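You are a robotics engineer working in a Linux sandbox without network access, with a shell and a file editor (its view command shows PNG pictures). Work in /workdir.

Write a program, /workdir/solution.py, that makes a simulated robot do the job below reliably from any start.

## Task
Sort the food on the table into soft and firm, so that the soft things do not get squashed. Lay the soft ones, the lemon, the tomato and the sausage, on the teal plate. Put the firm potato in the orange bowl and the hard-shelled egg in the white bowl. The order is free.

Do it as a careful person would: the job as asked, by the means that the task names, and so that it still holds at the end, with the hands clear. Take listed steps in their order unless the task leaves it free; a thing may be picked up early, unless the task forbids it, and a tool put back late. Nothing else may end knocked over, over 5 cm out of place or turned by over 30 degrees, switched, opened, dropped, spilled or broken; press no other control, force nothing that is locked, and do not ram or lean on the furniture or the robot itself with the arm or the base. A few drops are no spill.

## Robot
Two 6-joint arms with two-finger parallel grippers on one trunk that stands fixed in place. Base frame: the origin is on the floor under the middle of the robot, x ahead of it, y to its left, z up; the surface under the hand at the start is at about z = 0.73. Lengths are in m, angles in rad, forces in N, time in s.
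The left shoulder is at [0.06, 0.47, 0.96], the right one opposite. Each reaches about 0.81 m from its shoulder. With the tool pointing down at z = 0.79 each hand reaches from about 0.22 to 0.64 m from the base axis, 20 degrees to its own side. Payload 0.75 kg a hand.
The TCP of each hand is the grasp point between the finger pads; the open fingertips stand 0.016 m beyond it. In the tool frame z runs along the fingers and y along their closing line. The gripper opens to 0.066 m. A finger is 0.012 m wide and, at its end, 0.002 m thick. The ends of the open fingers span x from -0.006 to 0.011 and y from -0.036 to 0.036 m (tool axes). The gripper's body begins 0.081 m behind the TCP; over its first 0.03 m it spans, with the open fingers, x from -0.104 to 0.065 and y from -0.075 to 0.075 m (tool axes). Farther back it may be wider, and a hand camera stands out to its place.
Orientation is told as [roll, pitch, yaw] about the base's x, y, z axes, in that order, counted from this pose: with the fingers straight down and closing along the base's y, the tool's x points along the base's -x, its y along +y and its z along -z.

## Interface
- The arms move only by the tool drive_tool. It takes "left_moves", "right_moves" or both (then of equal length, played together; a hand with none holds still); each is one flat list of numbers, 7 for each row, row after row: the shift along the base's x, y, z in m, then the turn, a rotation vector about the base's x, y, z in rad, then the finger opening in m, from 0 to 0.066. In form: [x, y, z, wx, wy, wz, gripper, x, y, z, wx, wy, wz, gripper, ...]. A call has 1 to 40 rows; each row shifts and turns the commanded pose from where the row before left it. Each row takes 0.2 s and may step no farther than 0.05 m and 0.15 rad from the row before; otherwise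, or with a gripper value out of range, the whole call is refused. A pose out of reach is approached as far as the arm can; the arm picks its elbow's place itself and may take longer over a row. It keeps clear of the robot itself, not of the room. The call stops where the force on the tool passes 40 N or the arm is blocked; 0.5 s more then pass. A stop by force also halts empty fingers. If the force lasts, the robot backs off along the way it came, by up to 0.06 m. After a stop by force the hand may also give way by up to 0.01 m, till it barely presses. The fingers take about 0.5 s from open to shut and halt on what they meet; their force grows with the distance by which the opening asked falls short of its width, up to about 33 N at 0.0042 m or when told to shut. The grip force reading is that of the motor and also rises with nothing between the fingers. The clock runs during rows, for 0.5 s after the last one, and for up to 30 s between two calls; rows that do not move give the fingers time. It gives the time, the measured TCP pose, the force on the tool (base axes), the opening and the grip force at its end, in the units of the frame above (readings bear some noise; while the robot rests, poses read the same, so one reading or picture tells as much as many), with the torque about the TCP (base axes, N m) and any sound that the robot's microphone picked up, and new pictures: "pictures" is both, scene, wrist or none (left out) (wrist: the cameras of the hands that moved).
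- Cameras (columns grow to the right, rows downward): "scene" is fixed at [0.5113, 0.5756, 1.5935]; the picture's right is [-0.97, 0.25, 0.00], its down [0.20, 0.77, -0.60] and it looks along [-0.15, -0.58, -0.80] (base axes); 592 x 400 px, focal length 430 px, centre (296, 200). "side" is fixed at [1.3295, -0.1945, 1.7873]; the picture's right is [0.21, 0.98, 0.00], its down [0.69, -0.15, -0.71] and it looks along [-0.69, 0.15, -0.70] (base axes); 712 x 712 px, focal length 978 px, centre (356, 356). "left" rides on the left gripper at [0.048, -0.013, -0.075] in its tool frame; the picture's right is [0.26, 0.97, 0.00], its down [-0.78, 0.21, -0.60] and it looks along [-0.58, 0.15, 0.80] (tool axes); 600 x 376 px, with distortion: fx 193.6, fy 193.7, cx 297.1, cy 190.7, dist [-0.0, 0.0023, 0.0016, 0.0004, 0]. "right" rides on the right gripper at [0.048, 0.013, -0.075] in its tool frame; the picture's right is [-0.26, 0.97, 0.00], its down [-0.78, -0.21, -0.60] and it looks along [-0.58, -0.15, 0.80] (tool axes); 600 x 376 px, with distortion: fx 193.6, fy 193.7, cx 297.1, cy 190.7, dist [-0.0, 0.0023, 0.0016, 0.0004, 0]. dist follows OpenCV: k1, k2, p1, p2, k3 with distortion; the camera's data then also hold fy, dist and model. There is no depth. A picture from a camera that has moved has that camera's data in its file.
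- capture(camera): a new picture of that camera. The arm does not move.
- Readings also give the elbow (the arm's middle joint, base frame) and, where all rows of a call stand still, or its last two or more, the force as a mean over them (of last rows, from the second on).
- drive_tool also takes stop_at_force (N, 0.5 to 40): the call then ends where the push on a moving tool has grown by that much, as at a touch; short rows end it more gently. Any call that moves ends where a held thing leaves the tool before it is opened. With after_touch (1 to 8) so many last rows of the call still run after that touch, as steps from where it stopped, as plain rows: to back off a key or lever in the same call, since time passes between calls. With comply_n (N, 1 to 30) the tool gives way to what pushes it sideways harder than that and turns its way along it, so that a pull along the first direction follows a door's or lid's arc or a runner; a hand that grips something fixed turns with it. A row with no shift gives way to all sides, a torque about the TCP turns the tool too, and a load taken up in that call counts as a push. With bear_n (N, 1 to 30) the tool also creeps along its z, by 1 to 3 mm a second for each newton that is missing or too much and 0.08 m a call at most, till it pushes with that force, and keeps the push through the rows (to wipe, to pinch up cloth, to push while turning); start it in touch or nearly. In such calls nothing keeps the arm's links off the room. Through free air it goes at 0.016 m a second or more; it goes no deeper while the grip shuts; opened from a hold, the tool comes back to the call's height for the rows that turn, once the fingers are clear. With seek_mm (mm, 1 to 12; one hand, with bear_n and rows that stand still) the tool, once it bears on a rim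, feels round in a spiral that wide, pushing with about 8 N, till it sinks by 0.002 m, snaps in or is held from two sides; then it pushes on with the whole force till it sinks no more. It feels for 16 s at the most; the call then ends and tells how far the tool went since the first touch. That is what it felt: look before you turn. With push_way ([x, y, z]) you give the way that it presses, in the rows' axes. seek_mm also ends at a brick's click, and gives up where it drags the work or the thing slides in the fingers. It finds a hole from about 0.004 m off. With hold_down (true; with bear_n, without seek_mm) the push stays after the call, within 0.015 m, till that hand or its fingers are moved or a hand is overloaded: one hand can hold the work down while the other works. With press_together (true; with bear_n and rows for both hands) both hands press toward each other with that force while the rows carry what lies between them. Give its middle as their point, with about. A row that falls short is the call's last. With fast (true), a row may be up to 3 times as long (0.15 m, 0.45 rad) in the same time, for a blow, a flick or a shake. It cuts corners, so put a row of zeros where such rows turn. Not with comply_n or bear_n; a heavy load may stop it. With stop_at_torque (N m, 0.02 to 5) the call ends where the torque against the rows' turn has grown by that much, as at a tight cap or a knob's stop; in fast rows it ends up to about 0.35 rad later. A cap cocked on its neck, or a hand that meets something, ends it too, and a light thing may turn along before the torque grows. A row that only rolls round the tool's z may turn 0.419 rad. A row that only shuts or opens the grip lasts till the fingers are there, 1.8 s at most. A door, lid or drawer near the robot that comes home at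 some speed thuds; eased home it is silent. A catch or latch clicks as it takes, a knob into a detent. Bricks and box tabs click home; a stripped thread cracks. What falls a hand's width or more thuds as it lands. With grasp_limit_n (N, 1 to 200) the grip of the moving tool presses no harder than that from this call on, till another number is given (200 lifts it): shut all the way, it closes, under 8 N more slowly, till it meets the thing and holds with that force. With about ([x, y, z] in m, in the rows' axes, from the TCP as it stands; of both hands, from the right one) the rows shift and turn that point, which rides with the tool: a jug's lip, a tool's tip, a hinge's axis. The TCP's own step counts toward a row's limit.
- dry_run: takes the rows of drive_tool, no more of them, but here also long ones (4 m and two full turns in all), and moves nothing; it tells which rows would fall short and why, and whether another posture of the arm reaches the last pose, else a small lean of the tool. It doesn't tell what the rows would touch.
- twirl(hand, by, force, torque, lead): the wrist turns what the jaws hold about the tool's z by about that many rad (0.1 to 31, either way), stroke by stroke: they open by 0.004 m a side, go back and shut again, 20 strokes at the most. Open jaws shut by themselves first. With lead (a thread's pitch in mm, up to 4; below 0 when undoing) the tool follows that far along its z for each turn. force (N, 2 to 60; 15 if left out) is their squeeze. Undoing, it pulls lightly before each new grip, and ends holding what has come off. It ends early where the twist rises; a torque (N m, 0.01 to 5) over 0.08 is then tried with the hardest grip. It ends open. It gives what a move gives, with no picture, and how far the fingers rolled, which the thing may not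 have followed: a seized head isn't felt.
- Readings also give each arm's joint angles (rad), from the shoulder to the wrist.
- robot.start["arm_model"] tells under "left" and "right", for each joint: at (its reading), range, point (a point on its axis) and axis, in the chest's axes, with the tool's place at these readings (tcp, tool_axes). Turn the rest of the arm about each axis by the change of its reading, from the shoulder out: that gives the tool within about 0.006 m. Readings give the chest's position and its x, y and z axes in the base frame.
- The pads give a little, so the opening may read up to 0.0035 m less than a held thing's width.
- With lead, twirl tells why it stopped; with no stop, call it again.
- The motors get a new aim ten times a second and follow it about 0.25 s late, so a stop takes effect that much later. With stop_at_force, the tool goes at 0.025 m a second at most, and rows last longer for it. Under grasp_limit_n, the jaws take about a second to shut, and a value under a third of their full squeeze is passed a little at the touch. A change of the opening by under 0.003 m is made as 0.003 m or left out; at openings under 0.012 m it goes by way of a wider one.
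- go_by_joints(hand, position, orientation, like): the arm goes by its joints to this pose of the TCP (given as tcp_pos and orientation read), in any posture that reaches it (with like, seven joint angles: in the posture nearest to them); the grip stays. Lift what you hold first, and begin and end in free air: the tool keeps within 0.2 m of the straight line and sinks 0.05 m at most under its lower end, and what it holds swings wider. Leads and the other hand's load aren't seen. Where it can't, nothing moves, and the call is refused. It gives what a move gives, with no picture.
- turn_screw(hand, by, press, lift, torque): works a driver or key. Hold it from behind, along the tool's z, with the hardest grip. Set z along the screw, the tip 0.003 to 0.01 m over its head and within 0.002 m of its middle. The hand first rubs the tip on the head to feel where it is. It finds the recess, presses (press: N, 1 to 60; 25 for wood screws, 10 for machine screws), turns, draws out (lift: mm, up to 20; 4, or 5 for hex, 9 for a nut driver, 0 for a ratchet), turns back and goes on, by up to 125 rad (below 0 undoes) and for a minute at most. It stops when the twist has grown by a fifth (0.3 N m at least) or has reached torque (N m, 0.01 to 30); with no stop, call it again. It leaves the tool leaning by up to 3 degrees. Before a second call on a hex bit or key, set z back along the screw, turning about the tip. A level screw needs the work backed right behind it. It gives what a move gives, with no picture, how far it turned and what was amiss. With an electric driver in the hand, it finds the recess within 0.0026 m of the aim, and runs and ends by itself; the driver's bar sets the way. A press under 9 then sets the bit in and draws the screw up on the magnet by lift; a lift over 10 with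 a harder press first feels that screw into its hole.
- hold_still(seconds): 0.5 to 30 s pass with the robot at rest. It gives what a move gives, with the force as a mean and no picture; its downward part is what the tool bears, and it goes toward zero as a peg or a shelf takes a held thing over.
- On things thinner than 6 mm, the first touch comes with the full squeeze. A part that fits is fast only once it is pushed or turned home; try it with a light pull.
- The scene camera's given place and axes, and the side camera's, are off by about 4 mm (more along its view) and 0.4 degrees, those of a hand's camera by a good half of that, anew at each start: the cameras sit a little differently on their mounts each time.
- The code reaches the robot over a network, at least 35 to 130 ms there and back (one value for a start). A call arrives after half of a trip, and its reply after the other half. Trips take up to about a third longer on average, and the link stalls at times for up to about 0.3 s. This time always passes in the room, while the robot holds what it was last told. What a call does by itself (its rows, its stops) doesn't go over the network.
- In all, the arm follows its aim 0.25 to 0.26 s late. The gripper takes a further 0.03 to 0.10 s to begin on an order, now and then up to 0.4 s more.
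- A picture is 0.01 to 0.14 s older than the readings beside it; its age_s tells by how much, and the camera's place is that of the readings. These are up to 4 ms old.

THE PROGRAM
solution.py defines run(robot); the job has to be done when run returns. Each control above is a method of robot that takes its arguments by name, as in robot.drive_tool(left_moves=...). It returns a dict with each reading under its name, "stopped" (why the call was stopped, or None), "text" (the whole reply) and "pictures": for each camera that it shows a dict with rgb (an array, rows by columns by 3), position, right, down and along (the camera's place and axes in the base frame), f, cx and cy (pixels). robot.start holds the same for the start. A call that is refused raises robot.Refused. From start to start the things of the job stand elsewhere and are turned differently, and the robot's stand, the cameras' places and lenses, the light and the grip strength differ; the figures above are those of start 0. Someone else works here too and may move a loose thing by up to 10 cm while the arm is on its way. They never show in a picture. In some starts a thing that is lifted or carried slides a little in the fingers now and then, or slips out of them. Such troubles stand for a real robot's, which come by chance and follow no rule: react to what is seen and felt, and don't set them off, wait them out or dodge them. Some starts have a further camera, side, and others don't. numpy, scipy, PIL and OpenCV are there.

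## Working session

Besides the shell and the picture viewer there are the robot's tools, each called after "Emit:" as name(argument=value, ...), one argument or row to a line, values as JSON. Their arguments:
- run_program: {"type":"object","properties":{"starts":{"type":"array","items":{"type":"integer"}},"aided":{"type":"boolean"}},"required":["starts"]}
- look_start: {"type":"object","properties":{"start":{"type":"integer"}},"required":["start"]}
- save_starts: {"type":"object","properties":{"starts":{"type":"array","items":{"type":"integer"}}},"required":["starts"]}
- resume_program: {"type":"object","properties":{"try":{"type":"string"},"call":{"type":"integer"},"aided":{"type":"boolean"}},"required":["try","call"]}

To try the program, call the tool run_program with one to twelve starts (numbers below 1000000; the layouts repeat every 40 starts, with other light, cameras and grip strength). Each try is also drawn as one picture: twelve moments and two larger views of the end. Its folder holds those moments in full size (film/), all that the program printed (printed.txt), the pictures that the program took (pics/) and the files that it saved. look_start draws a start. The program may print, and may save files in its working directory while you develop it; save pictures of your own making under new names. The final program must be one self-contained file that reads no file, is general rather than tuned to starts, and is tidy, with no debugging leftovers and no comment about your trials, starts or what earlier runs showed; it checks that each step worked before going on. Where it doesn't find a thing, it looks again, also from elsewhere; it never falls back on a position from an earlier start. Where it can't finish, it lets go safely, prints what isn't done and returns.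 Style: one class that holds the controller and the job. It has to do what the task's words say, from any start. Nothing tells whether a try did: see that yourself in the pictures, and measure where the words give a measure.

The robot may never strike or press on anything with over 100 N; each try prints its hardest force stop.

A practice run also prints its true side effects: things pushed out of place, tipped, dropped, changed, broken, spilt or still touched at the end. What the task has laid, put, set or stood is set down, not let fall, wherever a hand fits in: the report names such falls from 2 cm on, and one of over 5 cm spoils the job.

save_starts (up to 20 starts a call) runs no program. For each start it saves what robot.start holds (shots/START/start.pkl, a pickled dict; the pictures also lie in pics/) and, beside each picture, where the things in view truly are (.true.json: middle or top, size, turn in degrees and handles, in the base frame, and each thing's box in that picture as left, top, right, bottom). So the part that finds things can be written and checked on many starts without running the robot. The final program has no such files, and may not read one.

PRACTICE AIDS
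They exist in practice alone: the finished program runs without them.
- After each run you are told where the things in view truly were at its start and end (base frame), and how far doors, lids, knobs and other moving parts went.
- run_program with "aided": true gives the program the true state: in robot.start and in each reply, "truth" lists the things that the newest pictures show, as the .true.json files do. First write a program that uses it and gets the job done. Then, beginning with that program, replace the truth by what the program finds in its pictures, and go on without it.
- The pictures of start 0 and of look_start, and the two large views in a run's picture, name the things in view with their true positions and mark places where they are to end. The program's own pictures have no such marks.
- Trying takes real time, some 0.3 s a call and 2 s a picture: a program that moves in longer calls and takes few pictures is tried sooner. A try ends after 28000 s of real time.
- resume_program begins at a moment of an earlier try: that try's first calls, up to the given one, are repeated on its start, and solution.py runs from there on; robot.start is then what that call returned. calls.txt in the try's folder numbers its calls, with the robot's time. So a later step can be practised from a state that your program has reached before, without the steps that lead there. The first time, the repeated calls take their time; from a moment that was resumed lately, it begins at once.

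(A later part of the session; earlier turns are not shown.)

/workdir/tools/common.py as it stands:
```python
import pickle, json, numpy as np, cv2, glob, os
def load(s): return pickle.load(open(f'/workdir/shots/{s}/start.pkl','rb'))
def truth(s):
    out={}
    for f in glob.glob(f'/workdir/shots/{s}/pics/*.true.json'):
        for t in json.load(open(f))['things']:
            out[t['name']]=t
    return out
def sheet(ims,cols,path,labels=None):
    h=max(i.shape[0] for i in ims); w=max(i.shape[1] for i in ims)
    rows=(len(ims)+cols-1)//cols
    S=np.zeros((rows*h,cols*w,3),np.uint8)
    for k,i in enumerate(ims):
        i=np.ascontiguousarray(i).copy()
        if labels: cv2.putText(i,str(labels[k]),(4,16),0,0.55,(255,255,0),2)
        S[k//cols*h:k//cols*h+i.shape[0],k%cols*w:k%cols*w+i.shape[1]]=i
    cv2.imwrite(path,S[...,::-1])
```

```bash
cd /workdir; cat > tools/kin.py <<'E'
import numpy as np
from scipy.spatial.transform import Rotation as Ro
R0=np.diag([-1.,1,-1])
def rot(rpy): return Ro.from_euler('xyz',rpy).as_matrix()@R0
IDX=[0,1,3,4,5,6]
class Kin:
    def __init__(s,start,h):
        m=start['arm_model'][h]; s.q0=np.array(m['at'])[IDX]; s.pt=np.array(m['point'])[IDX]+start['chest position']; s.ax=np.array(m['axis'])[IDX]
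        s.ax/=np.linalg.norm(s.ax,axis=1)[:,None]; s.p=np.array(m['tcp'])+start['chest position']; s.R=Ro.from_matrix(np.array(m['tool_axes']).T).as_matrix()
    def fk(s,q):
        A=np.eye(3);t=np.zeros(3);ax=[];pt=[]
        for a,p,d in zip(s.ax,s.pt,q-s.q0):
            ax.append(A@a);pt.append(A@p+t)
            B=Ro.from_rotvec(a*d).as_matrix(); t=t+A@(p-B@p); A=A@B
        P=A@s.p+t; ax=np.array(ax)
        return P,A@s.R,np.vstack([np.cross(ax,P-np.array(pt)).T,ax.T])
    def ik(s,p,R,q):
        q=np.array(q,float)
        for i in range(20):
            P,A,J=s.fk(q); e=np.r_[p-P,Ro.from_matrix(R@A.T).as_rotvec()]
            if np.abs(e).max()<1e-6: break
            q+=np.linalg.solve(J.T@J+1e-6*np.eye(6),J.T@e)
        return q
E
cat > /tmp/a.py <<'E'
import sys; sys.path.insert(0,'/workdir/tools')
from common import *; from kin import *
np.set_printoptions(precision=1,suppress=True,linewidth=200)
W=np.full((1200,1600,3),255,np.uint8)
for si,s in enumerate((0,1)):
    L=pickle.load(open(f'runs/006_start{s}/log.pkl','rb')); K=Kin(L[0][2],'right')
    Q=[];C=[]
    for tag,(h,p,R),r in L[1:]:
        q=np.array(r['right_joint angles'])[IDX]
        qm=K.ik(np.array(r['right_tcp_pos']),rot(r['right_orientation']),q); qc=K.ik(p,R,q); Q.append(qm);C.append(qc)
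        if s==0 and (tag in('init','wait') or (tag!='rand' and len(Q)%3==0)): print(tag,(p-[.35,-.18,.86])*1000,(np.array(r['right_tcp_pos'])-[.35,-.18,.86])*1000,(qm-qc)*1000,(qm-q)*1000)
    Q=np.array(Q);C=np.array(C)
    for j in range(6):
        for A,col in((Q,(0,0,255)),(C,(255,0,0))):
            y=(A[:,j]-C[0,j])*1200+100+200*j; x=np.arange(len(y))*5+800*si
            cv2.polylines(W,[np.c_[x,y].astype(np.int32)],False,col,1)
    d=Q-C; print('lag pct',[np.percentile(d[-60:,j],[2,98]).round(4).tolist() for j in range(6)])
cv2.imwrite('view/a.png',W)
E
python3 /tmp/a.py
```

```text
init [0. 0. 0.] [0.2 0.3 7.9] [ -6.6 -17.8  -2.4  16.5  11.2  -7.4] [ 1.2  0.3 -0.2 -0.5  0.4 -0.3]
wait [0. 0. 0.] [-0.2 -0.2  6.9] [ -6.8 -17.8   1.6  16.5   7.2  -8.7] [ 1.   0.3  1.8 -0.4 -1.5  0.5]
wait [0. 0. 0.] [-0.9 -0.3  5.9] [ -5.8 -16.    2.6  16.5   7.4  -7.6] [ 0.1  0.1  0.8 -0.4 -1.3  1.5]
tan [-2.1  2.1  0. ] [-2.   0.7  5.6] [ -9.5 -15.1   2.4  16.5   7.8 -15.3] [ 1.7 -1.  -0.4 -0.4  1.   1.1]
tan [-4.2  4.2  0. ] [-4.2  2.4  5.1] [-10.  -14.7   3.8  16.5   7.  -18.9] [-0.5 -0.5  0.7  0.6  0.3 -1.1]
tan [-4.9  4.9  0. ] [-5.9  4.   4.9] [ -5.8 -14.    3.4  14.1   7.5 -12.3] [ 1.2  0.2  0.3 -1.8  0.9  1.9]
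tan [-2.8  2.8  0. ] [-4.8  2.6  4.8] [ -2.8 -14.4   4.3  14.2   7.   -8.4] [ 0.8 -0.3  1.4 -1.8  0.3  1.5]
tan [-0.7  0.7  0. ] [-2.7  0.9  4.6] [ -2.1 -13.2   3.3  14.2   7.   -7.7] [ 1.2 -0.2  0.5 -1.8  2.2  1.9]
tan [ 1.4 -1.4  0. ] [-0.8 -1.1  4.2] [ -1.5 -12.7   4.   14.2   5.8  -7.1] [ 1.5  0.4 -0.8  0.3  1.1  2.1]
tan [ 3.5 -3.5  0. ] [ 1.9 -3.6  4.3] [ -3.2 -12.5   3.2  14.2   6.4  -7.8] [0.5 0.7 0.3 0.3 1.7 1.1]
tan [ 5.7 -5.7  0. ] [ 3.8 -5.9  4.2] [ -3.2 -13.    4.5  14.3   5.8  -9.8] [0.2 0.2 1.4 0.3 1.2 0.8]
tan [ 3.5 -3.5  0. ] [ 3.3 -5.4  4. ] [ -8.8 -12.6   4.6  14.3   5.2 -15.4] [ 0.9 -1.4  1.7  0.3  0.6  0.5]
tan [ 1.4 -1.4  0. ] [ 1.2 -3.3  3.9] [ -8.8 -11.9   4.   14.2   6.2 -15.4] [ 1.2 -0.9  1.1  0.3  1.4  0.9]
rad [0.7 0.7 0. ] [-0.4 -1.8  3.4] [ -8.8 -14.1   9.4  15.4   2.8 -18.1] [ 0.1 -0.2  2.1  1.5 -0.2 -1.9]
rad [2.8 2.8 0. ] [0.7 0.1 3.3] [ -7.4 -17.4  15.3  15.4  -1.8 -16.6] [ 0.5 -0.3  1.6  1.5 -1.6 -0.5]
rad [4.9 4.9 0. ] [2.9 2.4 3.4] [ -7.1 -17.1  14.5  15.4  -1.3 -16.3] [ 0.7 -0.7  1.2  1.4  0.2 -2.2]
rad [4.2 4.2 0. ] [3.9 3.6 3. ] [ -6.3  -9.9   4.3  14.2   0.6 -13.8] [ 1.6 -1.2  1.5  0.2 -0.7  0.3]
rad [2.1 2.1 0. ] [2.2 2.1 1.3] [ -6.   -1.   -3.4  14.1   6.5 -13.5] [ 1.9 -0.7  1.3  0.2  0.   0.7]
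rad [0. 0. 0.] [-0.8 -0.8 -1.9] [ -5.8   6.9  -3.6  14.1   8.8 -14.3] [ 0.  -0.   0.6  0.1 -1.9 -0.2]
rad [-2.1 -2.1  0. ] [-3.6 -3.4 -4.6] [ -5.5  14.5  -5.1  14.1  11.7 -14. ] [ 0.4 -0.6 -0.5  0.1  1.8  0.1]
rad [-4.2 -4.2  0. ] [-5.9 -5.6 -6.4] [ -5.4  19.6  -5.9  14.1  11.4 -13. ] [ 0.5  0.2 -0.   0.2 -0.5  1.2]
rad [-4.9 -4.9  0. ] [-8.  -7.3 -7.2] [ -4.7  16.5   2.5  14.2   6.1 -12.5] [ 1.2 -0.6  0.7  0.2  1.5  1.7]
rad [-2.8 -2.8  0. ] [-7.1 -6.5 -6.1] [ -4.9   7.3  12.8  14.2   1.  -13.6] [ 1.   0.4  0.8  0.2 -0.5  0.5]
rad [-0.7 -0.7  0. ] [-4.7 -4.2 -2.8] [ -5.   -1.7  14.1  14.2   1.7 -13.7] [ 0.9 -0.4 -0.2  0.2  0.3  0.5]
z [0. 0. 6.] [-4.1 -2.9  0.6] [ -3.8   5.2  13.   14.1  -1.2 -11.2] [ 0.1 -1.2  1.5  0.1 -1.7  0.9]
z [ 0.  0. 15.] [-4.7 -3.9  3.7] [ -4.5  19.7  13.1  13.8  -1.6 -11.4] [ 1.4  0.1  0.7 -0.2 -0.2  0.7]
z [ 0.  0. 24.] [-4.5 -3.9 13.8] [ -4.8  18.   11.3  13.5   2.8 -12.2] [ 1.1 -1.1  0.2 -0.5  0.5 -0.1]
z [ 0.  0. 15.] [-1.2 -0.6 14.2] [ -4.8   2.8  -1.3  13.8   7.6 -11.7] [ 1.1  0.3 -0.7 -0.2  0.   0.5]
z [0. 0. 6.] [ 0.2  0.9 12.6] [ -4.6 -12.9  -5.1  14.   11.  -11.9] [ 1.2 -0.3  0.4  0.1 -1.5  0.2]
z [ 0.  0. -3.] [0.1 0.4 4.9] [ -5.8 -19.   -0.4  15.5   8.5 -13.2] [ 0.   0.4 -0.   1.5  0.2 -1.1]
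z [  0.   0. -12.] [ 0.5  0.3 -4. ] [ -5.2 -18.5  -1.6  12.1  10.2 -10. ] [ 0.7  0.3  0.9 -1.9  0.4  2.1]
z [  0.   0. -21.] [  0.6  -0.2 -13.6] [ -6.3 -18.6   1.   12.3   7.7 -11.5] [ 1.6  1.3 -1.3 -1.6  0.7  2.7]
z [  0.   0. -18.] [ -1.   -1.5 -17.8] [ -5.8  -5.1   7.7  12.3  -2.6 -12. ] [ 2.1 -0.9  1.7 -1.6 -1.2  2.2]
z [ 0.  0. -9.] [ -4.7  -5.2 -17.4] [ -6.8  11.1  16.1  14.4  -1.  -13.8] [ 1.1 -0.6  1.6  0.4 -0.4  0.3]
z [0. 0. 0.] [ -4.8  -5.3 -10.2] [ -6.7  16.1  14.9  14.    0.1 -14.3] [ 1.1 -0.8  1.   0.1 -1.6 -0.2]
lag pct [[-0.0118, -0.0013], [-0.0254, 0.0253], [-0.0088, 0.0268], [0.0086, 0.0232], [-0.0127, 0.0143], [-0.0269, -0.0071]]
lag pct [[-0.0119, -0.002], [-0.0218, 0.0242], [-0.0063, 0.0226], [0.0092, 0.0258], [-0.0065, 0.014], [-0.0268, -0.0071]]
```

View /workdir/view/a.png

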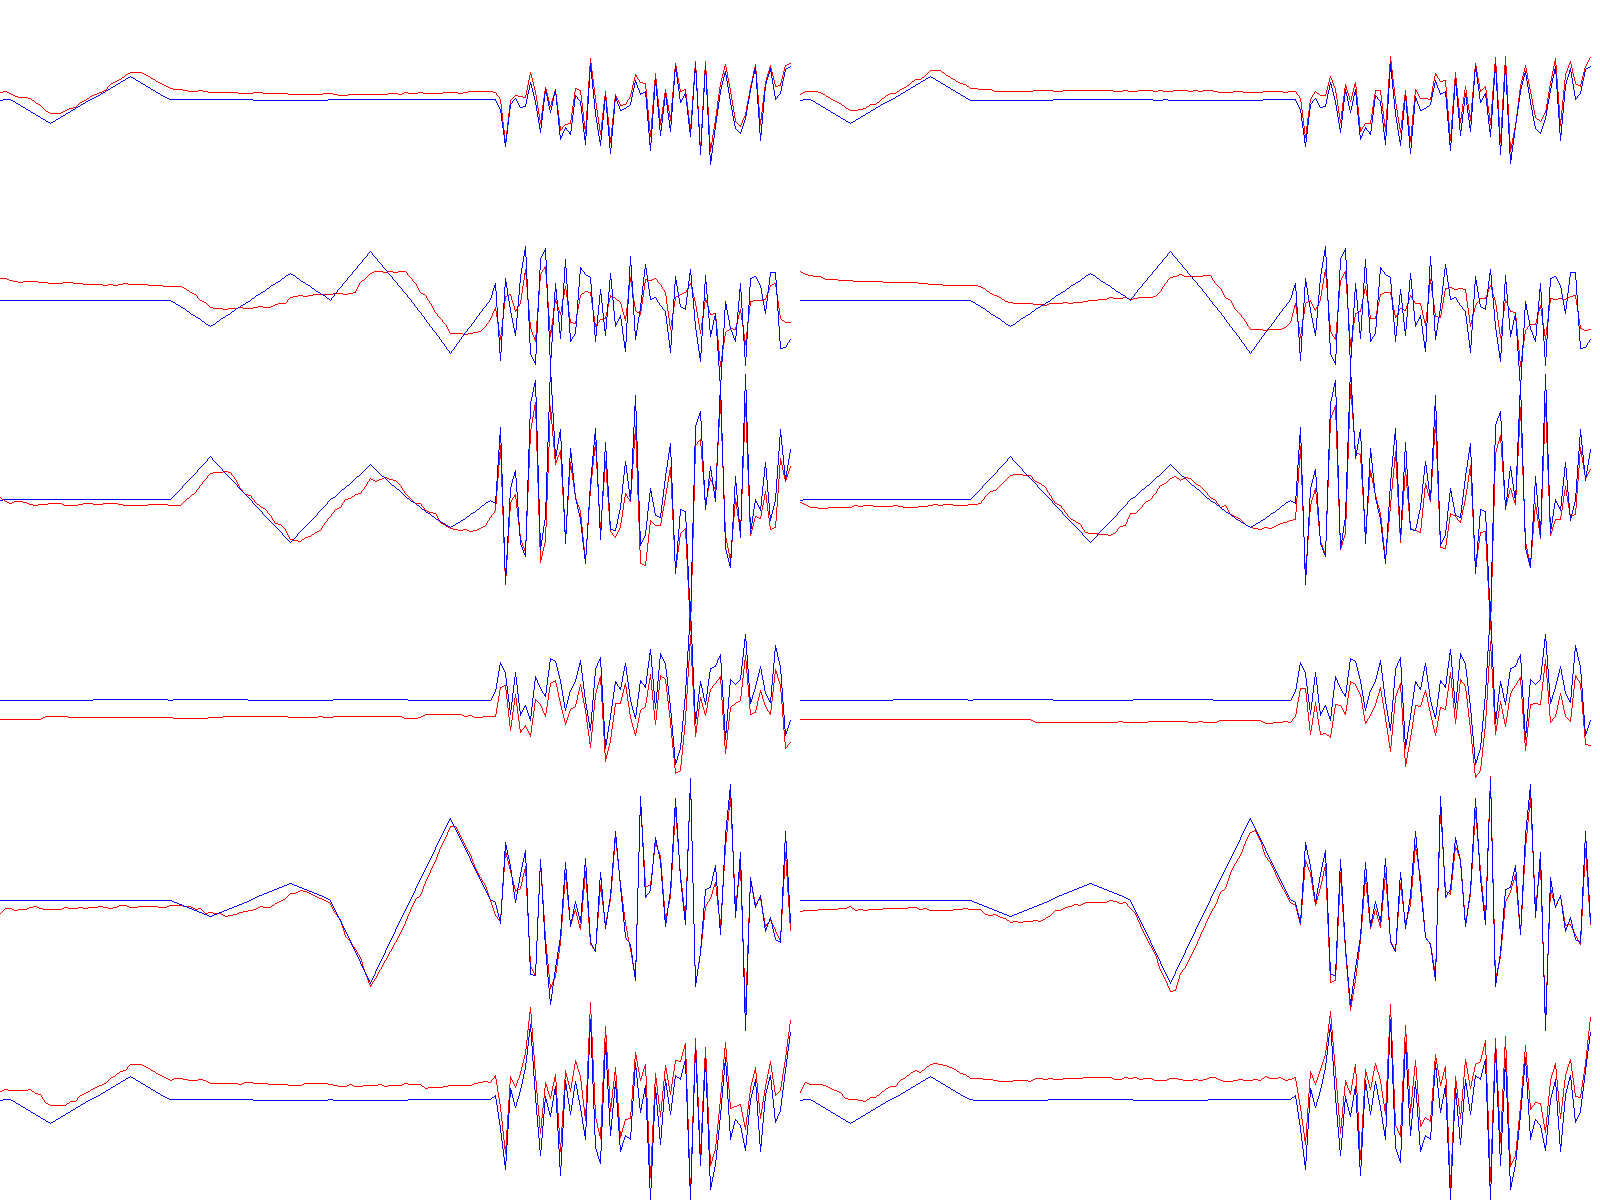

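```bash
cd /workdir; cat > tools/motion_part.py <<'E'
import numpy as np, pickle, cv2
from scipy.spatial.transform import Rotation
DOWN=np.diag([-1.,1,-1]); JOINTS=[0,1,3,4,5,6]
PLAY=np.array([.0035,.019,.011,.004,.005,.006])
def turn(v): return Rotation.from_rotvec(v).as_matrix()
def between(A,B): return Rotation.from_matrix(B@A.T).as_rotvec()
class Mover:
    def __init__(s,robot):
        s.robot=robot; s.now=robot.start; s.log=[('start',None,robot.start)]
        s.lag={h:np.zeros(6) for h in('left','right')}; s.opening={'left':.066,'right':.066}
    def pose(s,h): return np.array(s.now[h+'_tcp_pos']),Rotation.from_euler('xyz',s.now[h+'_orientation']).as_matrix()@DOWN
    def shoulder(s,h): return np.array(s.robot.start['arm_model'][h]['point'][1])+s.robot.start['chest position']
    def jacobian(s,h):
        m=s.robot.start['arm_model'][h]; A,t=np.eye(3),np.zeros(3); axes,points=[],[]
        for j in JOINTS:
            a,p=np.array(m['axis'][j]),np.array(m['point'][j]); axes.append(A@a); points.append(A@p+t)
            B=turn(a*(s.now[h+'_joint angles'][j]-m['at'][j])); t,A=t+A@(p-B@p),A@B
        return np.vstack([np.cross(axes,A@m['tcp']+t-np.array(points)).T,np.transpose(axes)])
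    def drive(s,h,twist,step=.03,hold=0,**kw):
        n=int(max(1,np.ceil(np.linalg.norm(twist[:3])/step),np.ceil(np.linalg.norm(twist[3:])/.12)))
        rows=(list(twist/n)+[s.opening[h]])*n+([0]*6+[s.opening[h]])*hold
        s.now=s.robot.drive_tool(**{h+'_moves':[float(x) for x in rows]},**kw)
    def step(s,h,p,R,**kw):
        p0,Ra=s.pose(h); want=np.r_[p-p0,between(Ra,R)]; J=s.jacobian(h); inv=np.linalg.solve(J.T@J+1e-5*np.eye(6),J.T)
        dq=inv@want; big=np.linalg.norm(want[:3])>.06 or np.linalg.norm(want[3:])>.3
        share=np.clip(np.abs(dq)/.002,0,1)
        extra=-s.lag[h] if big else share*(.8*PLAY*np.sign(dq)-s.lag[h])
        if not big: extra=np.where(extra*dq>0,extra,0)
        q0=np.array(s.now[h+'_joint angles'])[JOINTS]
        s.drive(h,want+J@extra,**kw)
        p1,Rb=s.pose(h); miss=np.r_[p-p1,between(Rb,R)]
        J=s.jacobian(h); inv=np.linalg.solve(J.T@J+1e-5*np.eye(6),J.T)
        s.lag[h]=np.clip(s.lag[h]+extra+inv@miss,-PLAY,PLAY)
        return miss
    def move(s,h,p,R,tol=.001,tries=4,**kw):
        out=[]
        for k in range(tries):
            miss=s.step(h,np.array(p,float),R,**kw); out.append((miss[:3]*1000).round(1).tolist()+[round(float(np.degrees(np.linalg.norm(miss[3:]))),1)])
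            if np.linalg.norm(miss[:3])<tol or s.now['stopped']: break
        print('   ',h,np.round(p,3),out,s.now['stopped'] or '')
    def lean(s,h,p,yaw,reach=.57):
        d=p-s.shoulder(h); az=np.arctan2(d[1],d[0])
        for tilt in np.arange(0,1.0,.02):
            R=turn(tilt*np.array([np.sin(az),-np.cos(az),0]))@turn([0,0,yaw])@DOWN
            if np.linalg.norm(d-.2*R[:,2])<reach: break
        return R,tilt
E
cat tools/motion_part.py - > solution.py <<'E'
def axis(t):
    if 'corners' not in t: return np.radians(t['yaw'])+(np.pi/2 if t['name']=='egg' else 0)
    c=np.array(t['corners']); d=max([c[2]-c[0],c[3]-c[1]],key=np.linalg.norm); return np.arctan2(d[1],d[0])
def run(robot):
    x=Mover(robot); T={t['name']:t for t in robot.start['truth']}
    park={'left':np.array([.2,.3,1.08]),'right':np.array([.2,-.3,1.08])}
    def home(h):
        p,R=x.pose(h); x.move(h,[p[0],p[1],max(p[2],.92)],R,tries=1); x.move(h,park[h],turn([0,0,-.8 if h=='left' else .8])@DOWN,tries=1)
    def snap(tag,h,cams):
        r=dict(x.now); r['pictures']={}
        for c in cams:
            q=robot.capture(camera=c); r['pictures'].update(q['pictures']); r['truth']=q['truth']
        x.log.append((tag,h,r))
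    for h in park: home(h)
    snap('parked',None,['scene','side'])
    for h in park:
        for n,t in T.items():
            if 'checker' in n: continue
            c=np.array(t['centre'])
            best=min(park,key=lambda k:np.linalg.norm(c-x.shoulder(k)))
            if best!=h and not(n=='tomato' and h=='left'): continue
            d=c-x.shoulder(h); az=np.arctan2(d[1],d[0])
            if 'melamine' in n:
                R,tilt=x.lean(h,c+[0,0,.05],az); hs=(.12,.05)
                for k in hs:
                    x.move(h,c+[0,0,k+.01],R,tol=.003); snap(n,h,[h])
                x.move(h,c+[0,0,.17]-.03*d,R,tries=1)
            else:
                yaw=az if n=='tomato' else az+(axis(t)-az+np.pi/2)%np.pi-np.pi/2
                R,tilt=x.lean(h,c+[0,0,.1],yaw)
                for k in (.14,.085,.055):
                    x.move(h,c-k*R[:,2],R,tol=.003 if k>.1 else .0007); snap(n,h,[h])
                x.move(h,c-.15*R[:,2],R,tries=1)
        home(h)
    pickle.dump(x.log,open('log.pkl','wb'))
E
```

```text
(no output)
```

Emit:
run_program(
  starts=[1,2],
  aided=true,
)

```text
start 1: the program ran to its end; ended at 94 s after 99 calls; force stops 0; side effects: none; picture: runs/007_start1/film.png
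truly, at the start (base frame, m): lemon middle [0.419, 0.062, 0.758]; teal melamine plate middle [0.621, 0.2, 0.74], turned 1.0 degrees; tomato middle [0.3, 0.041, 0.756]; sausage middle [0.418, 0.223, 0.742]; potato middle [0.333, -0.067, 0.756], turned -78.0 degrees; orange melamine bowl middle [0.615, -0.042, 0.758], turned -51.0 degrees; egg middle [0.306, -0.33, 0.749], turned 44.0 degrees; white melamine bowl middle [0.583, -0.23, 0.758], turned -180.0 degrees; cream checker middle [0.493, -0.36, 0.746], turned -168.0 degrees; cream checker middle [0.453, -0.4, 0.746], turned -118.0 degrees; cream checker middle [0.533, -0.4, 0.746], turned -171.0 degrees; cream checker middle [0.453, -0.48, 0.746], turned -119.0 degrees
truly, at the end (base frame, m): lemon middle [0.419, 0.062, 0.758]; teal melamine plate middle [0.621, 0.2, 0.74], turned 1.0 degrees; tomato middle [0.3, 0.041, 0.756]; sausage middle [0.418, 0.223, 0.742]; potato middle [0.333, -0.067, 0.756], turned -78.0 degrees; orange melamine bowl middle [0.615, -0.042, 0.758], turned -51.0 degrees; egg middle [0.306, -0.33, 0.749], turned 44.0 degrees; white melamine bowl middle [0.583, -0.23, 0.758], turned -180.0 degrees; cream checker middle [0.453, -0.4, 0.746], turned -118.0 degrees
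1.4, 0.3], [-2.0, 0.7, -0.8, 0.3]] 
    left [0.419 0.062 0.908] [[-1.1, -0.9, 17.2, 1.3]] 
    left [0.621 0.2   0.87 ] [[1.6, 2.1, -13.0, 1.2], [-1.6, 0.0, -1.5, 0.7]] 
    left [0.621 0.2   0.8  ] [[-2.1, 0.4, -12.9, 1.3], [2.2, -1.2, 5.8, 0.6], [0.0, -0.2, 2.7, 0.5]] 
    left [0.604 0.208 0.917] [[-1.7, -0.2, 17.8, 1.3]] 
    left [0.3   0.041 0.896] [[-7.9, -4.0, -12.8, 1.0], [0.1, 2.9, -12.0, 1.5], [2.0, 1.5, -0.6, 0.4]] 
    left [0.3   0.041 0.841] [[-0.3, -0.5, 0.2, 0.3]] 
    left [0.3   0.041 0.811] [[0.2, -0.3, -0.5, 0.6]] 
    left [0.3   0.041 0.906] [[-0.6, 0.1, 15.1, 1.2]] 
    left [0.418 0.223 0.882] [[-0.2, 5.3, -0.7, 1.6], [-0.6, -0.3, -1.4, 0.4]] 
    left [0.418 0.223 0.827] [[-0.7, -0.3, -3.4, 0.6], [0.2, -0.6, 1.3, 0.1], [-1.1, 0.6, -1.2, 0.2], [0.3, 0.5, 0.7, 0.1]] 
    left [0.418 0.223 0.797] [[0.5, -0.2, -1.6, 0.3], [0.8, -0.3, 1.4, 0.6], [0.7, -0.9, 2.2, 0.5], [-0.1, -0.5, 1.2, 0.2]] 
    left [0.418 0.223 0.892] [[-0.6, -0.9, 10.4, 0.9]] 
    left [0.419 0.224 0.92 ] [[-3.8, 3.1, -1.8, 0.3]] 
    left [0.2  0.3  1.08] [[-8.2, 6.4, -11.2, 1.6]] 
    right [ 0.333 -0.067  0.896] [[0.9, 3.2, 2.1, 1.3], [-2.1, -2.7, -2.7, 0.5], [-1.8, -3.5, -1.0, 0.5], [0.4, 0.3, 3.8, 0.5]] 
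    right [ 0.333 -0.067  0.841] [[0.6, 1.4, 3.6, 0.7], [-0.1, 1.2, 4.8, 0.4], [0.4, -1.1, 1.8, 0.3], [-0.1, -1.6, 1.3, 0.2]] 
    right [ 0.333 -0.067  0.811] [[0.1, -0.1, -3.9, 0.6], [0.6, 1.2, 2.1, 0.1], [0.1, 0.3, 1.2, 0.4], [-0.3, 0.3, 0.8, 0.3]] 
    right [ 0.333 -0.067  0.906] [[1.4, 0.8, 15.6, 1.8]] 
    right [ 0.615 -0.042  0.888] [[1.2, -2.3, -6.4, 1.9], [-3.5, -2.2, -8.3, 1.1], [0.3, -0.8, 1.0, 0.2]] 
    right [ 0.615 -0.042  0.818] [[0.8, -0.9, -0.8, 0.4]] 
    right [ 0.598 -0.055  0.934] [[-0.2, 0.6, 35.6, 2.8]] 
    right [ 0.306 -0.33   0.889] [[-3.6, -5.4, -24.5, 3.6], [2.0, 2.0, -6.0, 0.7], [-1.0, -0.1, -3.3, 0.6], [-1.4, -0.3, -1.1, 0.6]] 
    right [ 0.306 -0.33   0.834] [[-0.6, -0.7, 0.3, 0.4], [0.2, 0.3, 0.8, 0.2], [-1.4, -0.7, -0.4, 0.3], [-0.4, 0.4, -0.9, 0.1]] 
    right [ 0.306 -0.33   0.804] [[-0.1, 0.4, -0.3, 0.3]] 
    right [ 0.306 -0.33   0.899] [[0.1, 1.0, 7.8, 1.2]] 
    right [ 0.583 -0.23   0.888] [[-0.9, -1.1, 0.9, 2.2]] 
    right [ 0.583 -0.23   0.818] [[-4.0, 0.8, 2.4, 0.6], [2.1, 0.5, 10.8, 1.1], [2.5, 2.0, 11.8, 1.2], [3.3, 1.5, 10.3, 1.4]] 
    right [ 0.567 -0.237  0.934] [[-5.4, -2.0, 6.0, 0.5]] 
    right [ 0.573 -0.235  0.928] [[-0.5, -0.2, -1.5, 0.1]] 
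    right [ 0.2  -0.3   1.08] [[-7.0, -3.7, -20.6, 2.2]]

start 2: the program ran to its end; ended at 98 s after 109 calls; force stops 0; side effects: none; picture: runs/007_start2/film.png
truly, at the start (base frame, m): lemon middle [0.32, 0.187, 0.758]; teal melamine plate middle [0.6, 0.267, 0.74], turned 180.0 degrees; tomato middle [0.438, 0.107, 0.756]; sausage middle [0.4, 0.296, 0.742]; potato middle [0.356, -0.002, 0.756], turned -30.0 degrees; orange melamine bowl middle [0.57, 0.067, 0.758], turned 180.0 degrees; egg middle [0.374, -0.25, 0.749], turned 95.0 degrees; white melamine bowl middle [0.57, -0.093, 0.758], turned 180.0 degrees; cream checker middle [0.48, -0.223, 0.746], turned -168.0 degrees; cream checker middle [0.44, -0.263, 0.746], turned -118.0 degrees; cream checker middle [0.52, -0.263, 0.746], turned -171.0 degrees; cream checker middle [0.44, -0.343, 0.746], turned -119.0 degrees
truly, at the end (base frame, m): lemon middle [0.32, 0.187, 0.758]; teal melamine plate middle [0.6, 0.267, 0.74], turned 180.0 degrees; tomato middle [0.438, 0.107, 0.756]; sausage middle [0.4, 0.296, 0.742]; potato middle [0.356, -0.002, 0.756], turned -30.0 degrees; orange melamine bowl middle [0.57, 0.067, 0.758], turned 180.0 degrees; egg middle [0.374, -0.25, 0.749], turned 95.0 degrees; white melamine bowl middle [0.57, -0.093, 0.758], turned 180.0 degrees; cream checker middle [0.44, -0.263, 0.746], turned -118.0 degrees; cream checker middle [0.44, -0.343, 0.746], turned -119.0 degrees; cream checker middle [0.44, -0.423, 0.746], turned -100.0 degrees
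, 0.3]] 
    left [0.584 0.273 0.917] [[1.2, 0.2, 21.0, 2.2]] 
    left [0.438 0.107 0.896] [[-3.3, -1.0, -1.4, 0.2], [-0.6, 1.5, -5.9, 0.7], [0.8, -0.2, -2.1, 0.3]] 
    left [0.438 0.107 0.841] [[-0.3, -0.5, -6.3, 0.7], [2.4, -1.7, 2.6, 0.4], [0.2, 0.3, 1.2, 0.4], [-1.2, 0.2, 1.1, 0.3]] 
    left [0.438 0.107 0.811] [[1.6, -0.7, -0.6, 0.3], [1.7, -2.7, 4.5, 0.7], [-0.3, -0.6, 2.6, 0.2], [-0.5, -0.1, 1.6, 0.2]] 
    left [0.438 0.107 0.906] [[-0.2, 0.7, 15.0, 1.4]] 
    left [0.4   0.296 0.882] [[-4.1, 5.1, -10.3, 1.2], [0.8, -1.0, -0.3, 0.7]] 
    left [0.4   0.296 0.827] [[0.1, 0.4, -6.8, 1.0], [2.1, -1.9, 1.9, 0.4], [-0.9, -0.2, -0.3, 0.1], [-0.7, 1.0, -0.5, 0.2]] 
    left [0.4   0.296 0.797] [[1.6, -0.5, 0.4, 0.3], [1.2, -0.5, 1.5, 0.3], [-0.8, -0.1, 1.2, 0.2], [0.4, 0.0, 0.1, 0.4]] 
    left [0.4   0.296 0.892] [[2.9, -0.7, 10.3, 1.2]] 
    left [0.57  0.067 0.888] [[-0.4, -2.6, 2.5, 0.7], [-0.1, 2.0, 6.5, 0.7], [-0.6, 1.6, 7.0, 0.7], [0.5, -1.5, 12.2, 1.0]] 
    left [0.57  0.067 0.818] [[0.7, 0.0, -9.0, 1.0], [2.1, -2.6, 6.7, 0.8], [-0.4, 0.5, 1.7, 0.2]] 
    left [0.555 0.079 0.934] [[-1.0, 0.5, 21.1, 1.7]] 
    left [0.556 0.079 0.92 ] [[-3.1, 2.6, -11.6, 0.9]] 
    left [0.2  0.3  1.08] [[-6.0, 4.2, -20.8, 1.8]] 
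    right [ 0.356 -0.002  0.896] [[1.1, 2.4, 5.6, 1.4], [1.2, 1.0, 5.1, 0.8], [-0.4, -1.5, 2.8, 0.3], [-0.5, -1.6, 2.6, 0.1]] 
    right [ 0.356 -0.002  0.841] [[-0.5, 0.2, 0.8, 0.0], [0.6, 2.3, 1.7, 0.7], [-0.7, -0.4, 1.5, 0.3], [-1.2, -2.0, -1.6, 0.3]] 
    right [ 0.356 -0.002  0.811] [[0.5, -0.2, -1.4, 0.4], [0.4, 0.4, 3.1, 0.3], [-0.7, 0.5, 2.3, 0.3], [0.4, 0.3, 2.3, 0.2]] 
    right [ 0.356 -0.002  0.906] [[-0.2, -0.3, 18.0, 1.6]] 
    right [ 0.374 -0.25   0.889] [[-0.7, -4.4, -12.5, 2.6], [-0.5, 0.5, -6.4, 1.2], [-2.2, -0.2, -8.5, 1.3], [1.0, 0.8, -1.4, 0.5]] 
    right [ 0.374 -0.25   0.834] [[0.7, -0.1, 1.8, 0.4], [0.9, 0.9, 2.7, 0.3], [0.0, 0.1, 1.1, 0.5], [-0.8, -0.7, 0.0, 0.3]] 
    right [ 0.374 -0.25   0.804] [[1.1, 0.0, -0.9, 0.3], [-2.0, -1.1, -0.1, 0.5], [0.4, 0.4, 1.6, 0.2], [-0.1, 0.2, 0.1, 0.5]] 
    right [ 0.374 -0.25   0.899] [[1.5, 0.7, 10.4, 1.4]] 
    right [ 0.57  -0.093  0.888] [[0.0, -0.4, -2.9, 1.0]] 
    right [ 0.57  -0.093  0.818] [[-3.4, -0.9, -7.7, 1.0], [0.5, 1.8, 7.0, 0.5], [-2.5, -1.0, -2.2, 0.3], [-0.9, 0.0, 3.5, 0.3]] 
    right [ 0.555 -0.104  0.934] [[-1.6, -1.8, 22.5, 1.7]] 
    right [ 0.556 -0.102  0.92 ] [[-2.9, -2.1, -12.8, 0.8]] 
    right [ 0.2  -0.3   1.08] [[-7.4, -4.1, -20.0, 1.9]]
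```

```bash
cd /workdir; cp solution.py tools/collect1.py; cat tools/motion_part.py - > solution.py <<'E'
def run(robot):
    x=Mover(robot); h='right'; log=[robot.start]
    def d(t,**kw):
        x.drive(h,np.array(t,float),**kw); log.append((np.array(t,float),{k:v for k,v in x.now.items() if k!='truth'}))
    c=np.array([.583,-.23,.86]); az=np.arctan2(.24,.523); R,t=x.lean(h,c,az)
    p,Ra=x.pose(h); d(np.r_[c-p,between(Ra,R)])
    a=np.array([np.cos(az),np.sin(az),0,0,0,0]); z=np.array([0,0,1.,0,0,0])
    for v,n in((-z*.005,6),(z*.005,12),(-z*.005,12),(z*0,4),(z*.012,5),(-z*.012,5),(-a*.002,10),(a*.002,10),(z*0,4)):
        for k in range(n): d(v)
    for v,n in((z*.012,5),(-z*.012,5)):
        for k in range(n): d(v,hold=3)
    pickle.dump(log,open('log.pkl','wb'))
E
cat > /tmp/a.py <<'E'
import sys; sys.path.insert(0,'/workdir/tools')
from common import *; from kin import *
np.set_printoptions(precision=1,suppress=True,linewidth=200)
L=pickle.load(open(sys.argv[1]+'/log.pkl','rb')); K=Kin(L[0],'right')
p=np.array(L[0]['right_tcp_pos']);R=rot(L[0]['right_orientation']);q0=None
for t,r in L[1:]:
    p=p+t[:3];R=Ro.from_rotvec(t[3:]).as_matrix()@R
    q=np.array(r['right_joint angles'])[IDX]
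    qm=K.ik(np.array(r['right_tcp_pos']),rot(r['right_orientation']),q); qc=K.ik(p,R,q)
    if q0 is None: q0=qm
    print(r['t'],(t[:3]*1000),'err',(np.array(r['right_tcp_pos'])-p)*1000,'q',(qm-q0)[[1,2,4]]*1000,'lag',(qc-qm)[[1,2,4]]*1000,r['right_wrist_force'][2])
E
```

```text
(no output)
```

Emit:
run_program(
  starts=[1],
  aided=true,
)

```text
start 1: the program ran to its end; ended at 70 s after 79 calls; force stops 0; side effects: none; picture: runs/008_start1/film.png
truly, at the start (base frame, m): lemon middle [0.419, 0.062, 0.758]; teal melamine plate middle [0.621, 0.2, 0.74], turned 1.0 degrees; tomato middle [0.3, 0.041, 0.756]; sausage middle [0.418, 0.223, 0.742]; potato middle [0.333, -0.067, 0.756], turned -78.0 degrees; orange melamine bowl middle [0.615, -0.042, 0.758], turned -51.0 degrees; egg middle [0.306, -0.33, 0.749], turned 44.0 degrees; white melamine bowl middle [0.583, -0.23, 0.758], turned -180.0 degrees; cream checker middle [0.493, -0.36, 0.746], turned -168.0 degrees; cream checker middle [0.453, -0.4, 0.746], turned -118.0 degrees; cream checker middle [0.533, -0.4, 0.746], turned -171.0 degrees; cream checker middle [0.453, -0.48, 0.746], turned -119.0 degrees
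truly, at the end (base frame, m): lemon middle [0.419, 0.062, 0.758]; teal melamine plate middle [0.621, 0.2, 0.74], turned 1.0 degrees; tomato middle [0.3, 0.041, 0.756]; sausage middle [0.418, 0.223, 0.742]; potato middle [0.333, -0.067, 0.756], turned -78.0 degrees; orange melamine bowl middle [0.615, -0.042, 0.758], turned -51.0 degrees; egg middle [0.306, -0.33, 0.749], turned 44.0 degrees; white melamine bowl middle [0.583, -0.23, 0.758], turned -180.0 degrees; cream checker middle [0.493, -0.36, 0.746], turned -168.0 degrees; cream checker middle [0.533, -0.4, 0.746], turned -171.0 degrees; red checker middle [0.733, -0.36, 0.746], turned -107.0 degrees; red checker middle [0.693, -0.4, 0.746], turned -135.0 degrees; cream checker middle [0.453, -0.4, 0.746], turned -118.0 degrees; red checker middle [0.653, -0.44, 0.746], turned -108.0 degrees; red checker middle [0.613, -0.48, 0.746], turned -106.0 degrees; red checker middle [0.733, -0.44, 0.746], turned -114.0 degrees
```

```bash
cd /workdir; python3 /tmp/a.py $(ls -d runs/* | tail -1) | sed 's/  */ /g'
```

```text
2.8 [ 257.5 -91.3 -146.4] err [-4. -0.7 0.3] q [0. 0. 0.] lag [ 16.5 -30.1 10.6] -1.7
3.5 [-0. -0. -5.] err [-2.5 -0.5 3. ] q [ 9.1 -9.4 0.4] lag [ 12. -12.6 -2.5] 3.4
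4.3 [-0. -0. -5.] err [-0.6 0.2 5.9] q [ 12.4 -8. -13.4] lag [13.7 -6.5 -1.3] 6.6
5.1 [-0. -0. -5.] err [-1. 0. 5.3] q [ 15.9 4.5 -29.3] lag [ 15.5 -11.8 2.3] 6.3
6.0 [-0. -0. -5.] err [-1. 0.2 5.7] q [ 20.2 12. -42.1] lag [ 16.6 -12.7 3. ] 7.0
6.8 [-0. -0. -5.] err [-1.1 0. 5.1] q [ 26.6 19. -54.5] lag [ 16. -13.5 3.5] 6.2
7.6 [-0. -0. -5.] err [-0.5 0.3 6.1] q [ 34.3 18. -61.2] lag [14.2 -6.7 -1.5] 6.4
8.3 [0. 0. 5.] err [-1.5 -0.2 0.7] q [ 33.2 21.2 -59.3] lag [ 9.3 -15.7 8.3] 2.2
9.1 [0. 0. 5.] err [-3.2 -1.2 -4.5] q [ 33.4 21. -49.3] lag [ 3.4 -21.7 10.2] -0.8
9.9 [0. 0. 5.] err [-5.2 -2. -9.6] q [ 33.5 20.5 -38. ] lag [ -2.2 -27.9 11. ] -3.3
10.6 [0. 0. 5.] err [ -6.3 -2.6 -13.4] q [ 34.5 14.1 -23.6] lag [ -8.4 -28.6 8.9] -5.7
11.4 [0. 0. 5.] err [ -6.3 -2.7 -15.2] q [ 33.5 5.1 -10.5] lag [-12.3 -27.1 8.3] -6.6
12.2 [0. 0. 5.] err [ -6. -2.5 -17.3] q [33.8 -5.5 1.8] lag [-17.3 -24.5 8.8] -5.8
13.1 [0. 0. 5.] err [ -6.8 -2.7 -20.4] q [ 34.5 -13.6 16.1] lag [-22.5 -25.1 7.4] -7.1
13.9 [0. 0. 5.] err [ -6.5 -2.8 -21.5] q [ 31.6 -21.3 26.7] lag [-23.7 -26.5 10. ] -8.1
14.6 [0. 0. 5.] err [ -6.8 -2.8 -23.7] q [ 32.3 -32.3 42.1] lag [-28.2 -25. 8.1] -8.9
15.4 [0. 0. 5.] err [ -6.6 -3. -25.7] q [ 31.9 -41.8 53.9] lag [-31.4 -25.7 10. ] -8.5
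16.3 [0. 0. 5.] err [ -6.9 -2.9 -27.1] q [ 30.4 -51.2 67.8] lag [-33.1 -27. 10. ] -8.8
17.1 [0. 0. 5.] err [ -6.5 -2.9 -26.9] q [ 28.8 -65.8 85. ] lag [-34.4 -23.8 7.1] -10.4
17.8 [-0. -0. -5.] err [ -5.3 -2.2 -21.5] q [ 28.5 -66.3 78.9] lag [-31.1 -11.9 -1.1] -2.5
18.6 [-0. -0. -5.] err [ -3.4 -1.4 -16.6] q [ 27.9 -64.6 66.7] lag [-27.3 -2.9 -2.8] -0.2
19.4 [-0. -0. -5.] err [ -2.9 -1.1 -14.1] q [ 27.9 -55.9 53.1] lag [-23.8 -1.4 -2.9] 1.0
20.2 [-0. -0. -5.] err [ -3.5 -1.3 -13.1] q [ 26.3 -39.3 36.1] lag [-18.4 -8.4 0.7] 1.2
21.0 [-0. -0. -5.] err [ -3.9 -1.7 -12.8] q [ 28.2 -26.9 21.8] lag [-16.1 -11.8 1.7] 0.3
21.8 [-0. -0. -5.] err [-3.3 -1.1 -9.3] q [ 26.8 -18.9 8.2] lag [-10.3 -11.2 2.4] 2.2
22.6 [-0. -0. -5.] err [-3. -1.2 -6.5] q [ 27.3 -12.2 -2. ] lag [-6.1 -9.8 -0.2] 1.1
23.3 [-0. -0. -5.] err [-2.2 -0.8 -2.9] q [ 25.5 -3.7 -16.7] lag [ 0.6 -10.8 2. ] 4.1
24.1 [-0. -0. -5.] err [-1.8 -0.5 0.2] q [ 27.1 0. -25. ] lag [ 4.3 -7.4 -2. ] 3.9
24.9 [-0. -0. -5.] err [-1.7 -0.5 1.7] q [ 28.5 9.3 -38.7] lag [ 8.3 -10. -0.4] 4.6
25.6 [-0. -0. -5.] err [-1.4 -0.2 4.7] q [ 27.2 19.1 -53.2] lag [ 15.3 -13.6 2.1] 5.8
26.4 [-0. -0. -5.] err [-0.7 0. 6. ] q [ 33.9 19. -60.8] lag [14.6 -7.8 -1.9] 5.9
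27.2 [0. 0. 0.] err [-0.8 0. 4.9] q [ 34.8 21.1 -63.8] lag [13.7 -9.9 1.1] 5.8
27.9 [0. 0. 0.] err [-0.9 -0.1 4.5] q [ 34.6 22.8 -65.3] lag [ 13.9 -11.5 2.6] 6.0
28.7 [0. 0. 0.] err [-1.2 -0.4 4.4] q [ 33.8 24.6 -65.4] lag [ 14.7 -13.4 2.6] 5.4
29.5 [0. 0. 0.] err [-1.3 -0.4 4.1] q [ 33.8 25.8 -66.4] lag [ 14.7 -14.5 3.7] 5.1
30.3 [ 0. 0. 12.] err [-5. -2.2 -8.4] q [ 34.3 25.3 -45.5] lag [ 0.3 -28.6 11.2] -3.1
31.0 [ 0. 0. 12.] err [ -5.1 -2. -13.9] q [ 35. 1.3 -13.2] lag [-12.9 -21.8 8.5] -5.2
31.8 [ 0. 0. 12.] err [ -5.9 -2.3 -19.7] q [ 33.7 -17.6 17.1] lag [-22.5 -22.8 9.1] -6.0
32.6 [ 0. 0. 12.] err [ -6.4 -2.9 -24.9] q [ 32.2 -38.2 48.1] lag [-30.3 -25.2 10.3] -9.1
33.3 [ 0. 0. 12.] err [ -6. -2.6 -27.5] q [ 31.3 -68.4 84.2] lag [-36.8 -21.2 7.9] -8.3
34.2 [ -0. -0. -12.] err [ -3.4 -1.5 -18.1] q [ 32.7 -61.9 61.3] lag [-30.8 -1.4 -2.9] 0.3
35.0 [ -0. -0. -12.] err [ -3.8 -1.2 -14.2] q [ 32. -32.9 26. ] lag [-20.8 -7.6 0.2] 0.4
35.8 [ -0. -0. -12.] err [-2.5 -0.9 -6.7] q [ 32.3 -17.7 -0.5] lag [-10.1 -2.8 -4.2] 2.5
36.5 [ -0. -0. -12.] err [-2. -0.7 -1.2] q [ 32.5 4.6 -33. ] lag [ 2.1 -7.9 -1.3] 3.4
37.3 [ -0. -0. -12.] err [-1.6 -0.3 4.8] q [ 32.7 25.2 -63.9] lag [ 15.7 -14. 1.2] 4.4
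38.1 [-1.8 -0.8 -0. ] err [-1.7 -0.7 1.1] q [ 31.5 40. -72.5] lag [ 7.7 -11.1 1.2] 3.5
38.8 [-1.8 -0.8 -0. ] err [-2.6 -0.9 -3.6] q [ 31.4 56.1 -80.5] lag [-1.2 -9.8 0.9] 3.0
39.6 [-1.8 -0.8 -0. ] err [-3.9 -1.4 -8.9] q [ 31. 75. -89.9] lag [ -9.6 -11.7 2.2] 0.0
40.4 [-1.8 -0.8 -0. ] err [ -5.2 -2.1 -14. ] q [ 30.8 92.8 -98.6] lag [-18.1 -12.9 2.9] -2.1
41.1 [-1.8 -0.8 -0. ] err [ -5.8 -2.2 -17.8] q [ 30.3 107.1 -106.3] lag [-26. -10.9 2.8] -3.8
41.9 [-1.8 -0.8 -0. ] err [ -6.8 -2.6 -21.2] q [ 28.3 122.6 -112.9] lag [-32.5 -10.3 1.7] -5.3
42.7 [-1.8 -0.8 -0. ] err [ -6.3 -2.5 -20. ] q [ 20.6 133.3 -115.9] lag [-33. -5.3 -2.8] -5.4
43.5 [-1.8 -0.8 -0. ] err [ -6.3 -2.6 -20. ] q [ 11.7 150.7 -125.3] lag [-32.2 -7.2 -0.7] -5.9
44.2 [-1.8 -0.8 -0. ] err [ -5.9 -2.5 -19.7] q [ 4.8 163.1 -130.8] lag [-33.2 -4.3 -2.5] -5.6
45.0 [-1.8 -0.8 -0. ] err [ -6. -2.5 -20. ] q [ -2.8 178.7 -138.9] lag [-33.6 -5. -1.5] -5.3
45.8 [1.8 0.8 0. ] err [ -7.8 -3.3 -19.8] q [ -3.1 178.6 -138.5] lag [-25.4 -19.9 5.2] -5.5
46.5 [1.8 0.8 0. ] err [ -7.6 -3.2 -16.6] q [ -4.3 169.8 -135.4] lag [-16.2 -26.2 9.3] -6.3
47.4 [1.8 0.8 0. ] err [ -6.7 -2.6 -11.8] q [ -4.5 153.4 -125.8] lag [ -7.8 -25.4 7.2] -3.4
48.1 [1.8 0.8 0. ] err [-5.6 -2.2 -7.7] q [ -4.8 139.8 -120.9] lag [ 0.6 -27.5 9.8] -1.3
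48.9 [1.8 0.8 0. ] err [-5.6 -2.3 -4.9] q [ -3.2 127. -112.7] lag [ 7.4 -30.7 9.2] -1.5
49.6 [1.8 0.8 0. ] err [-4.1 -1.6 0.1] q [ -3.5 110.7 -107.1] lag [ 16.3 -30.7 11.4] -1.4
50.4 [1.8 0.8 0. ] err [-3.5 -1.4 0.6] q [ 6.8 89.2 -95.9] lag [ 14.6 -25.9 8.2] 1.5
51.2 [1.8 0.8 0. ] err [-4. -1.6 0.7] q [ 13.2 76.6 -89.7] lag [ 17.1 -30.3 10.1] 1.3
52.0 [1.8 0.8 0. ] err [-4.4 -1.7 0.8] q [ 20. 63.1 -83.1] lag [ 19.2 -34.2 11.8] -0.1
52.7 [1.8 0.8 0. ] err [-3.7 -1.6 1.1] q [ 31.4 40.2 -71.6] lag [ 17.1 -29. 8.8] 0.6
53.5 [0. 0. 0.] err [-3.4 -1.5 1.3] q [ 30.8 40.8 -73.5] lag [ 17.6 -29.5 10.8] 0.4
54.3 [0. 0. 0.] err [-3.3 -1.5 1.3] q [ 31.2 40. -73.1] lag [ 17.2 -28.7 10.4] 0.7
55.1 [0. 0. 0.] err [-3.2 -1.4 1.4] q [ 31.7 38.7 -72.4] lag [ 16.8 -27.5 9.6] 0.1
55.8 [0. 0. 0.] err [-3.1 -1. 1.3] q [ 33. 36.6 -71.5] lag [ 15.5 -25.4 8.8] 0.5
57.2 [ 0. 0. 12.] err [-4.8 -2.1 -7. ] q [ 31.9 25.3 -45.1] lag [ 2.7 -28.6 10.7] -2.4
58.6 [ 0. 0. 12.] err [ -6.3 -2.4 -14.4] q [ 32.4 7.9 -14.2] lag [-10.3 -28.3 9.5] -4.4
59.9 [ 0. 0. 12.] err [ -6.7 -2.9 -19.5] q [ 30.7 -12.6 17. ] lag [-19.4 -27.8 9.1] -6.3
61.3 [ 0. 0. 12.] err [ -6.8 -2.9 -24.6] q [ 30.1 -35.1 47.1] lag [-28.1 -28.2 11.3] -7.2
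62.7 [ 0. 0. 12.] err [ -5.8 -2.6 -26.3] q [ 30.2 -70.4 86.2] lag [-35.8 -19.2 5.8] -7.8
64.0 [ -0. -0. -12.] err [ -3.9 -1.7 -17.1] q [ 28.1 -56.4 59.4] lag [-26.1 -6.9 -1. ] -0.4
65.4 [ -0. -0. -12.] err [ -3.2 -1.4 -12.3] q [ 29.5 -34.5 27. ] lag [-18.3 -6. -0.9] 1.5
66.8 [ -0. -0. -12.] err [-1.7 -0.7 -4.3] q [ 27.1 -15.7 -4.3] lag [-4.9 -4.8 -0.4] 2.8
68.2 [ -0. -0. -12.] err [-1.3 -0.3 1. ] q [ 29.2 3.6 -33.7] lag [ 5.4 -6.9 -0.6] 4.8
69.5 [ -0. -0. -12.] err [-0.6 0.2 5.3] q [ 34.6 20.1 -63.7] lag [13.9 -8.9 0.9] 5.6
```

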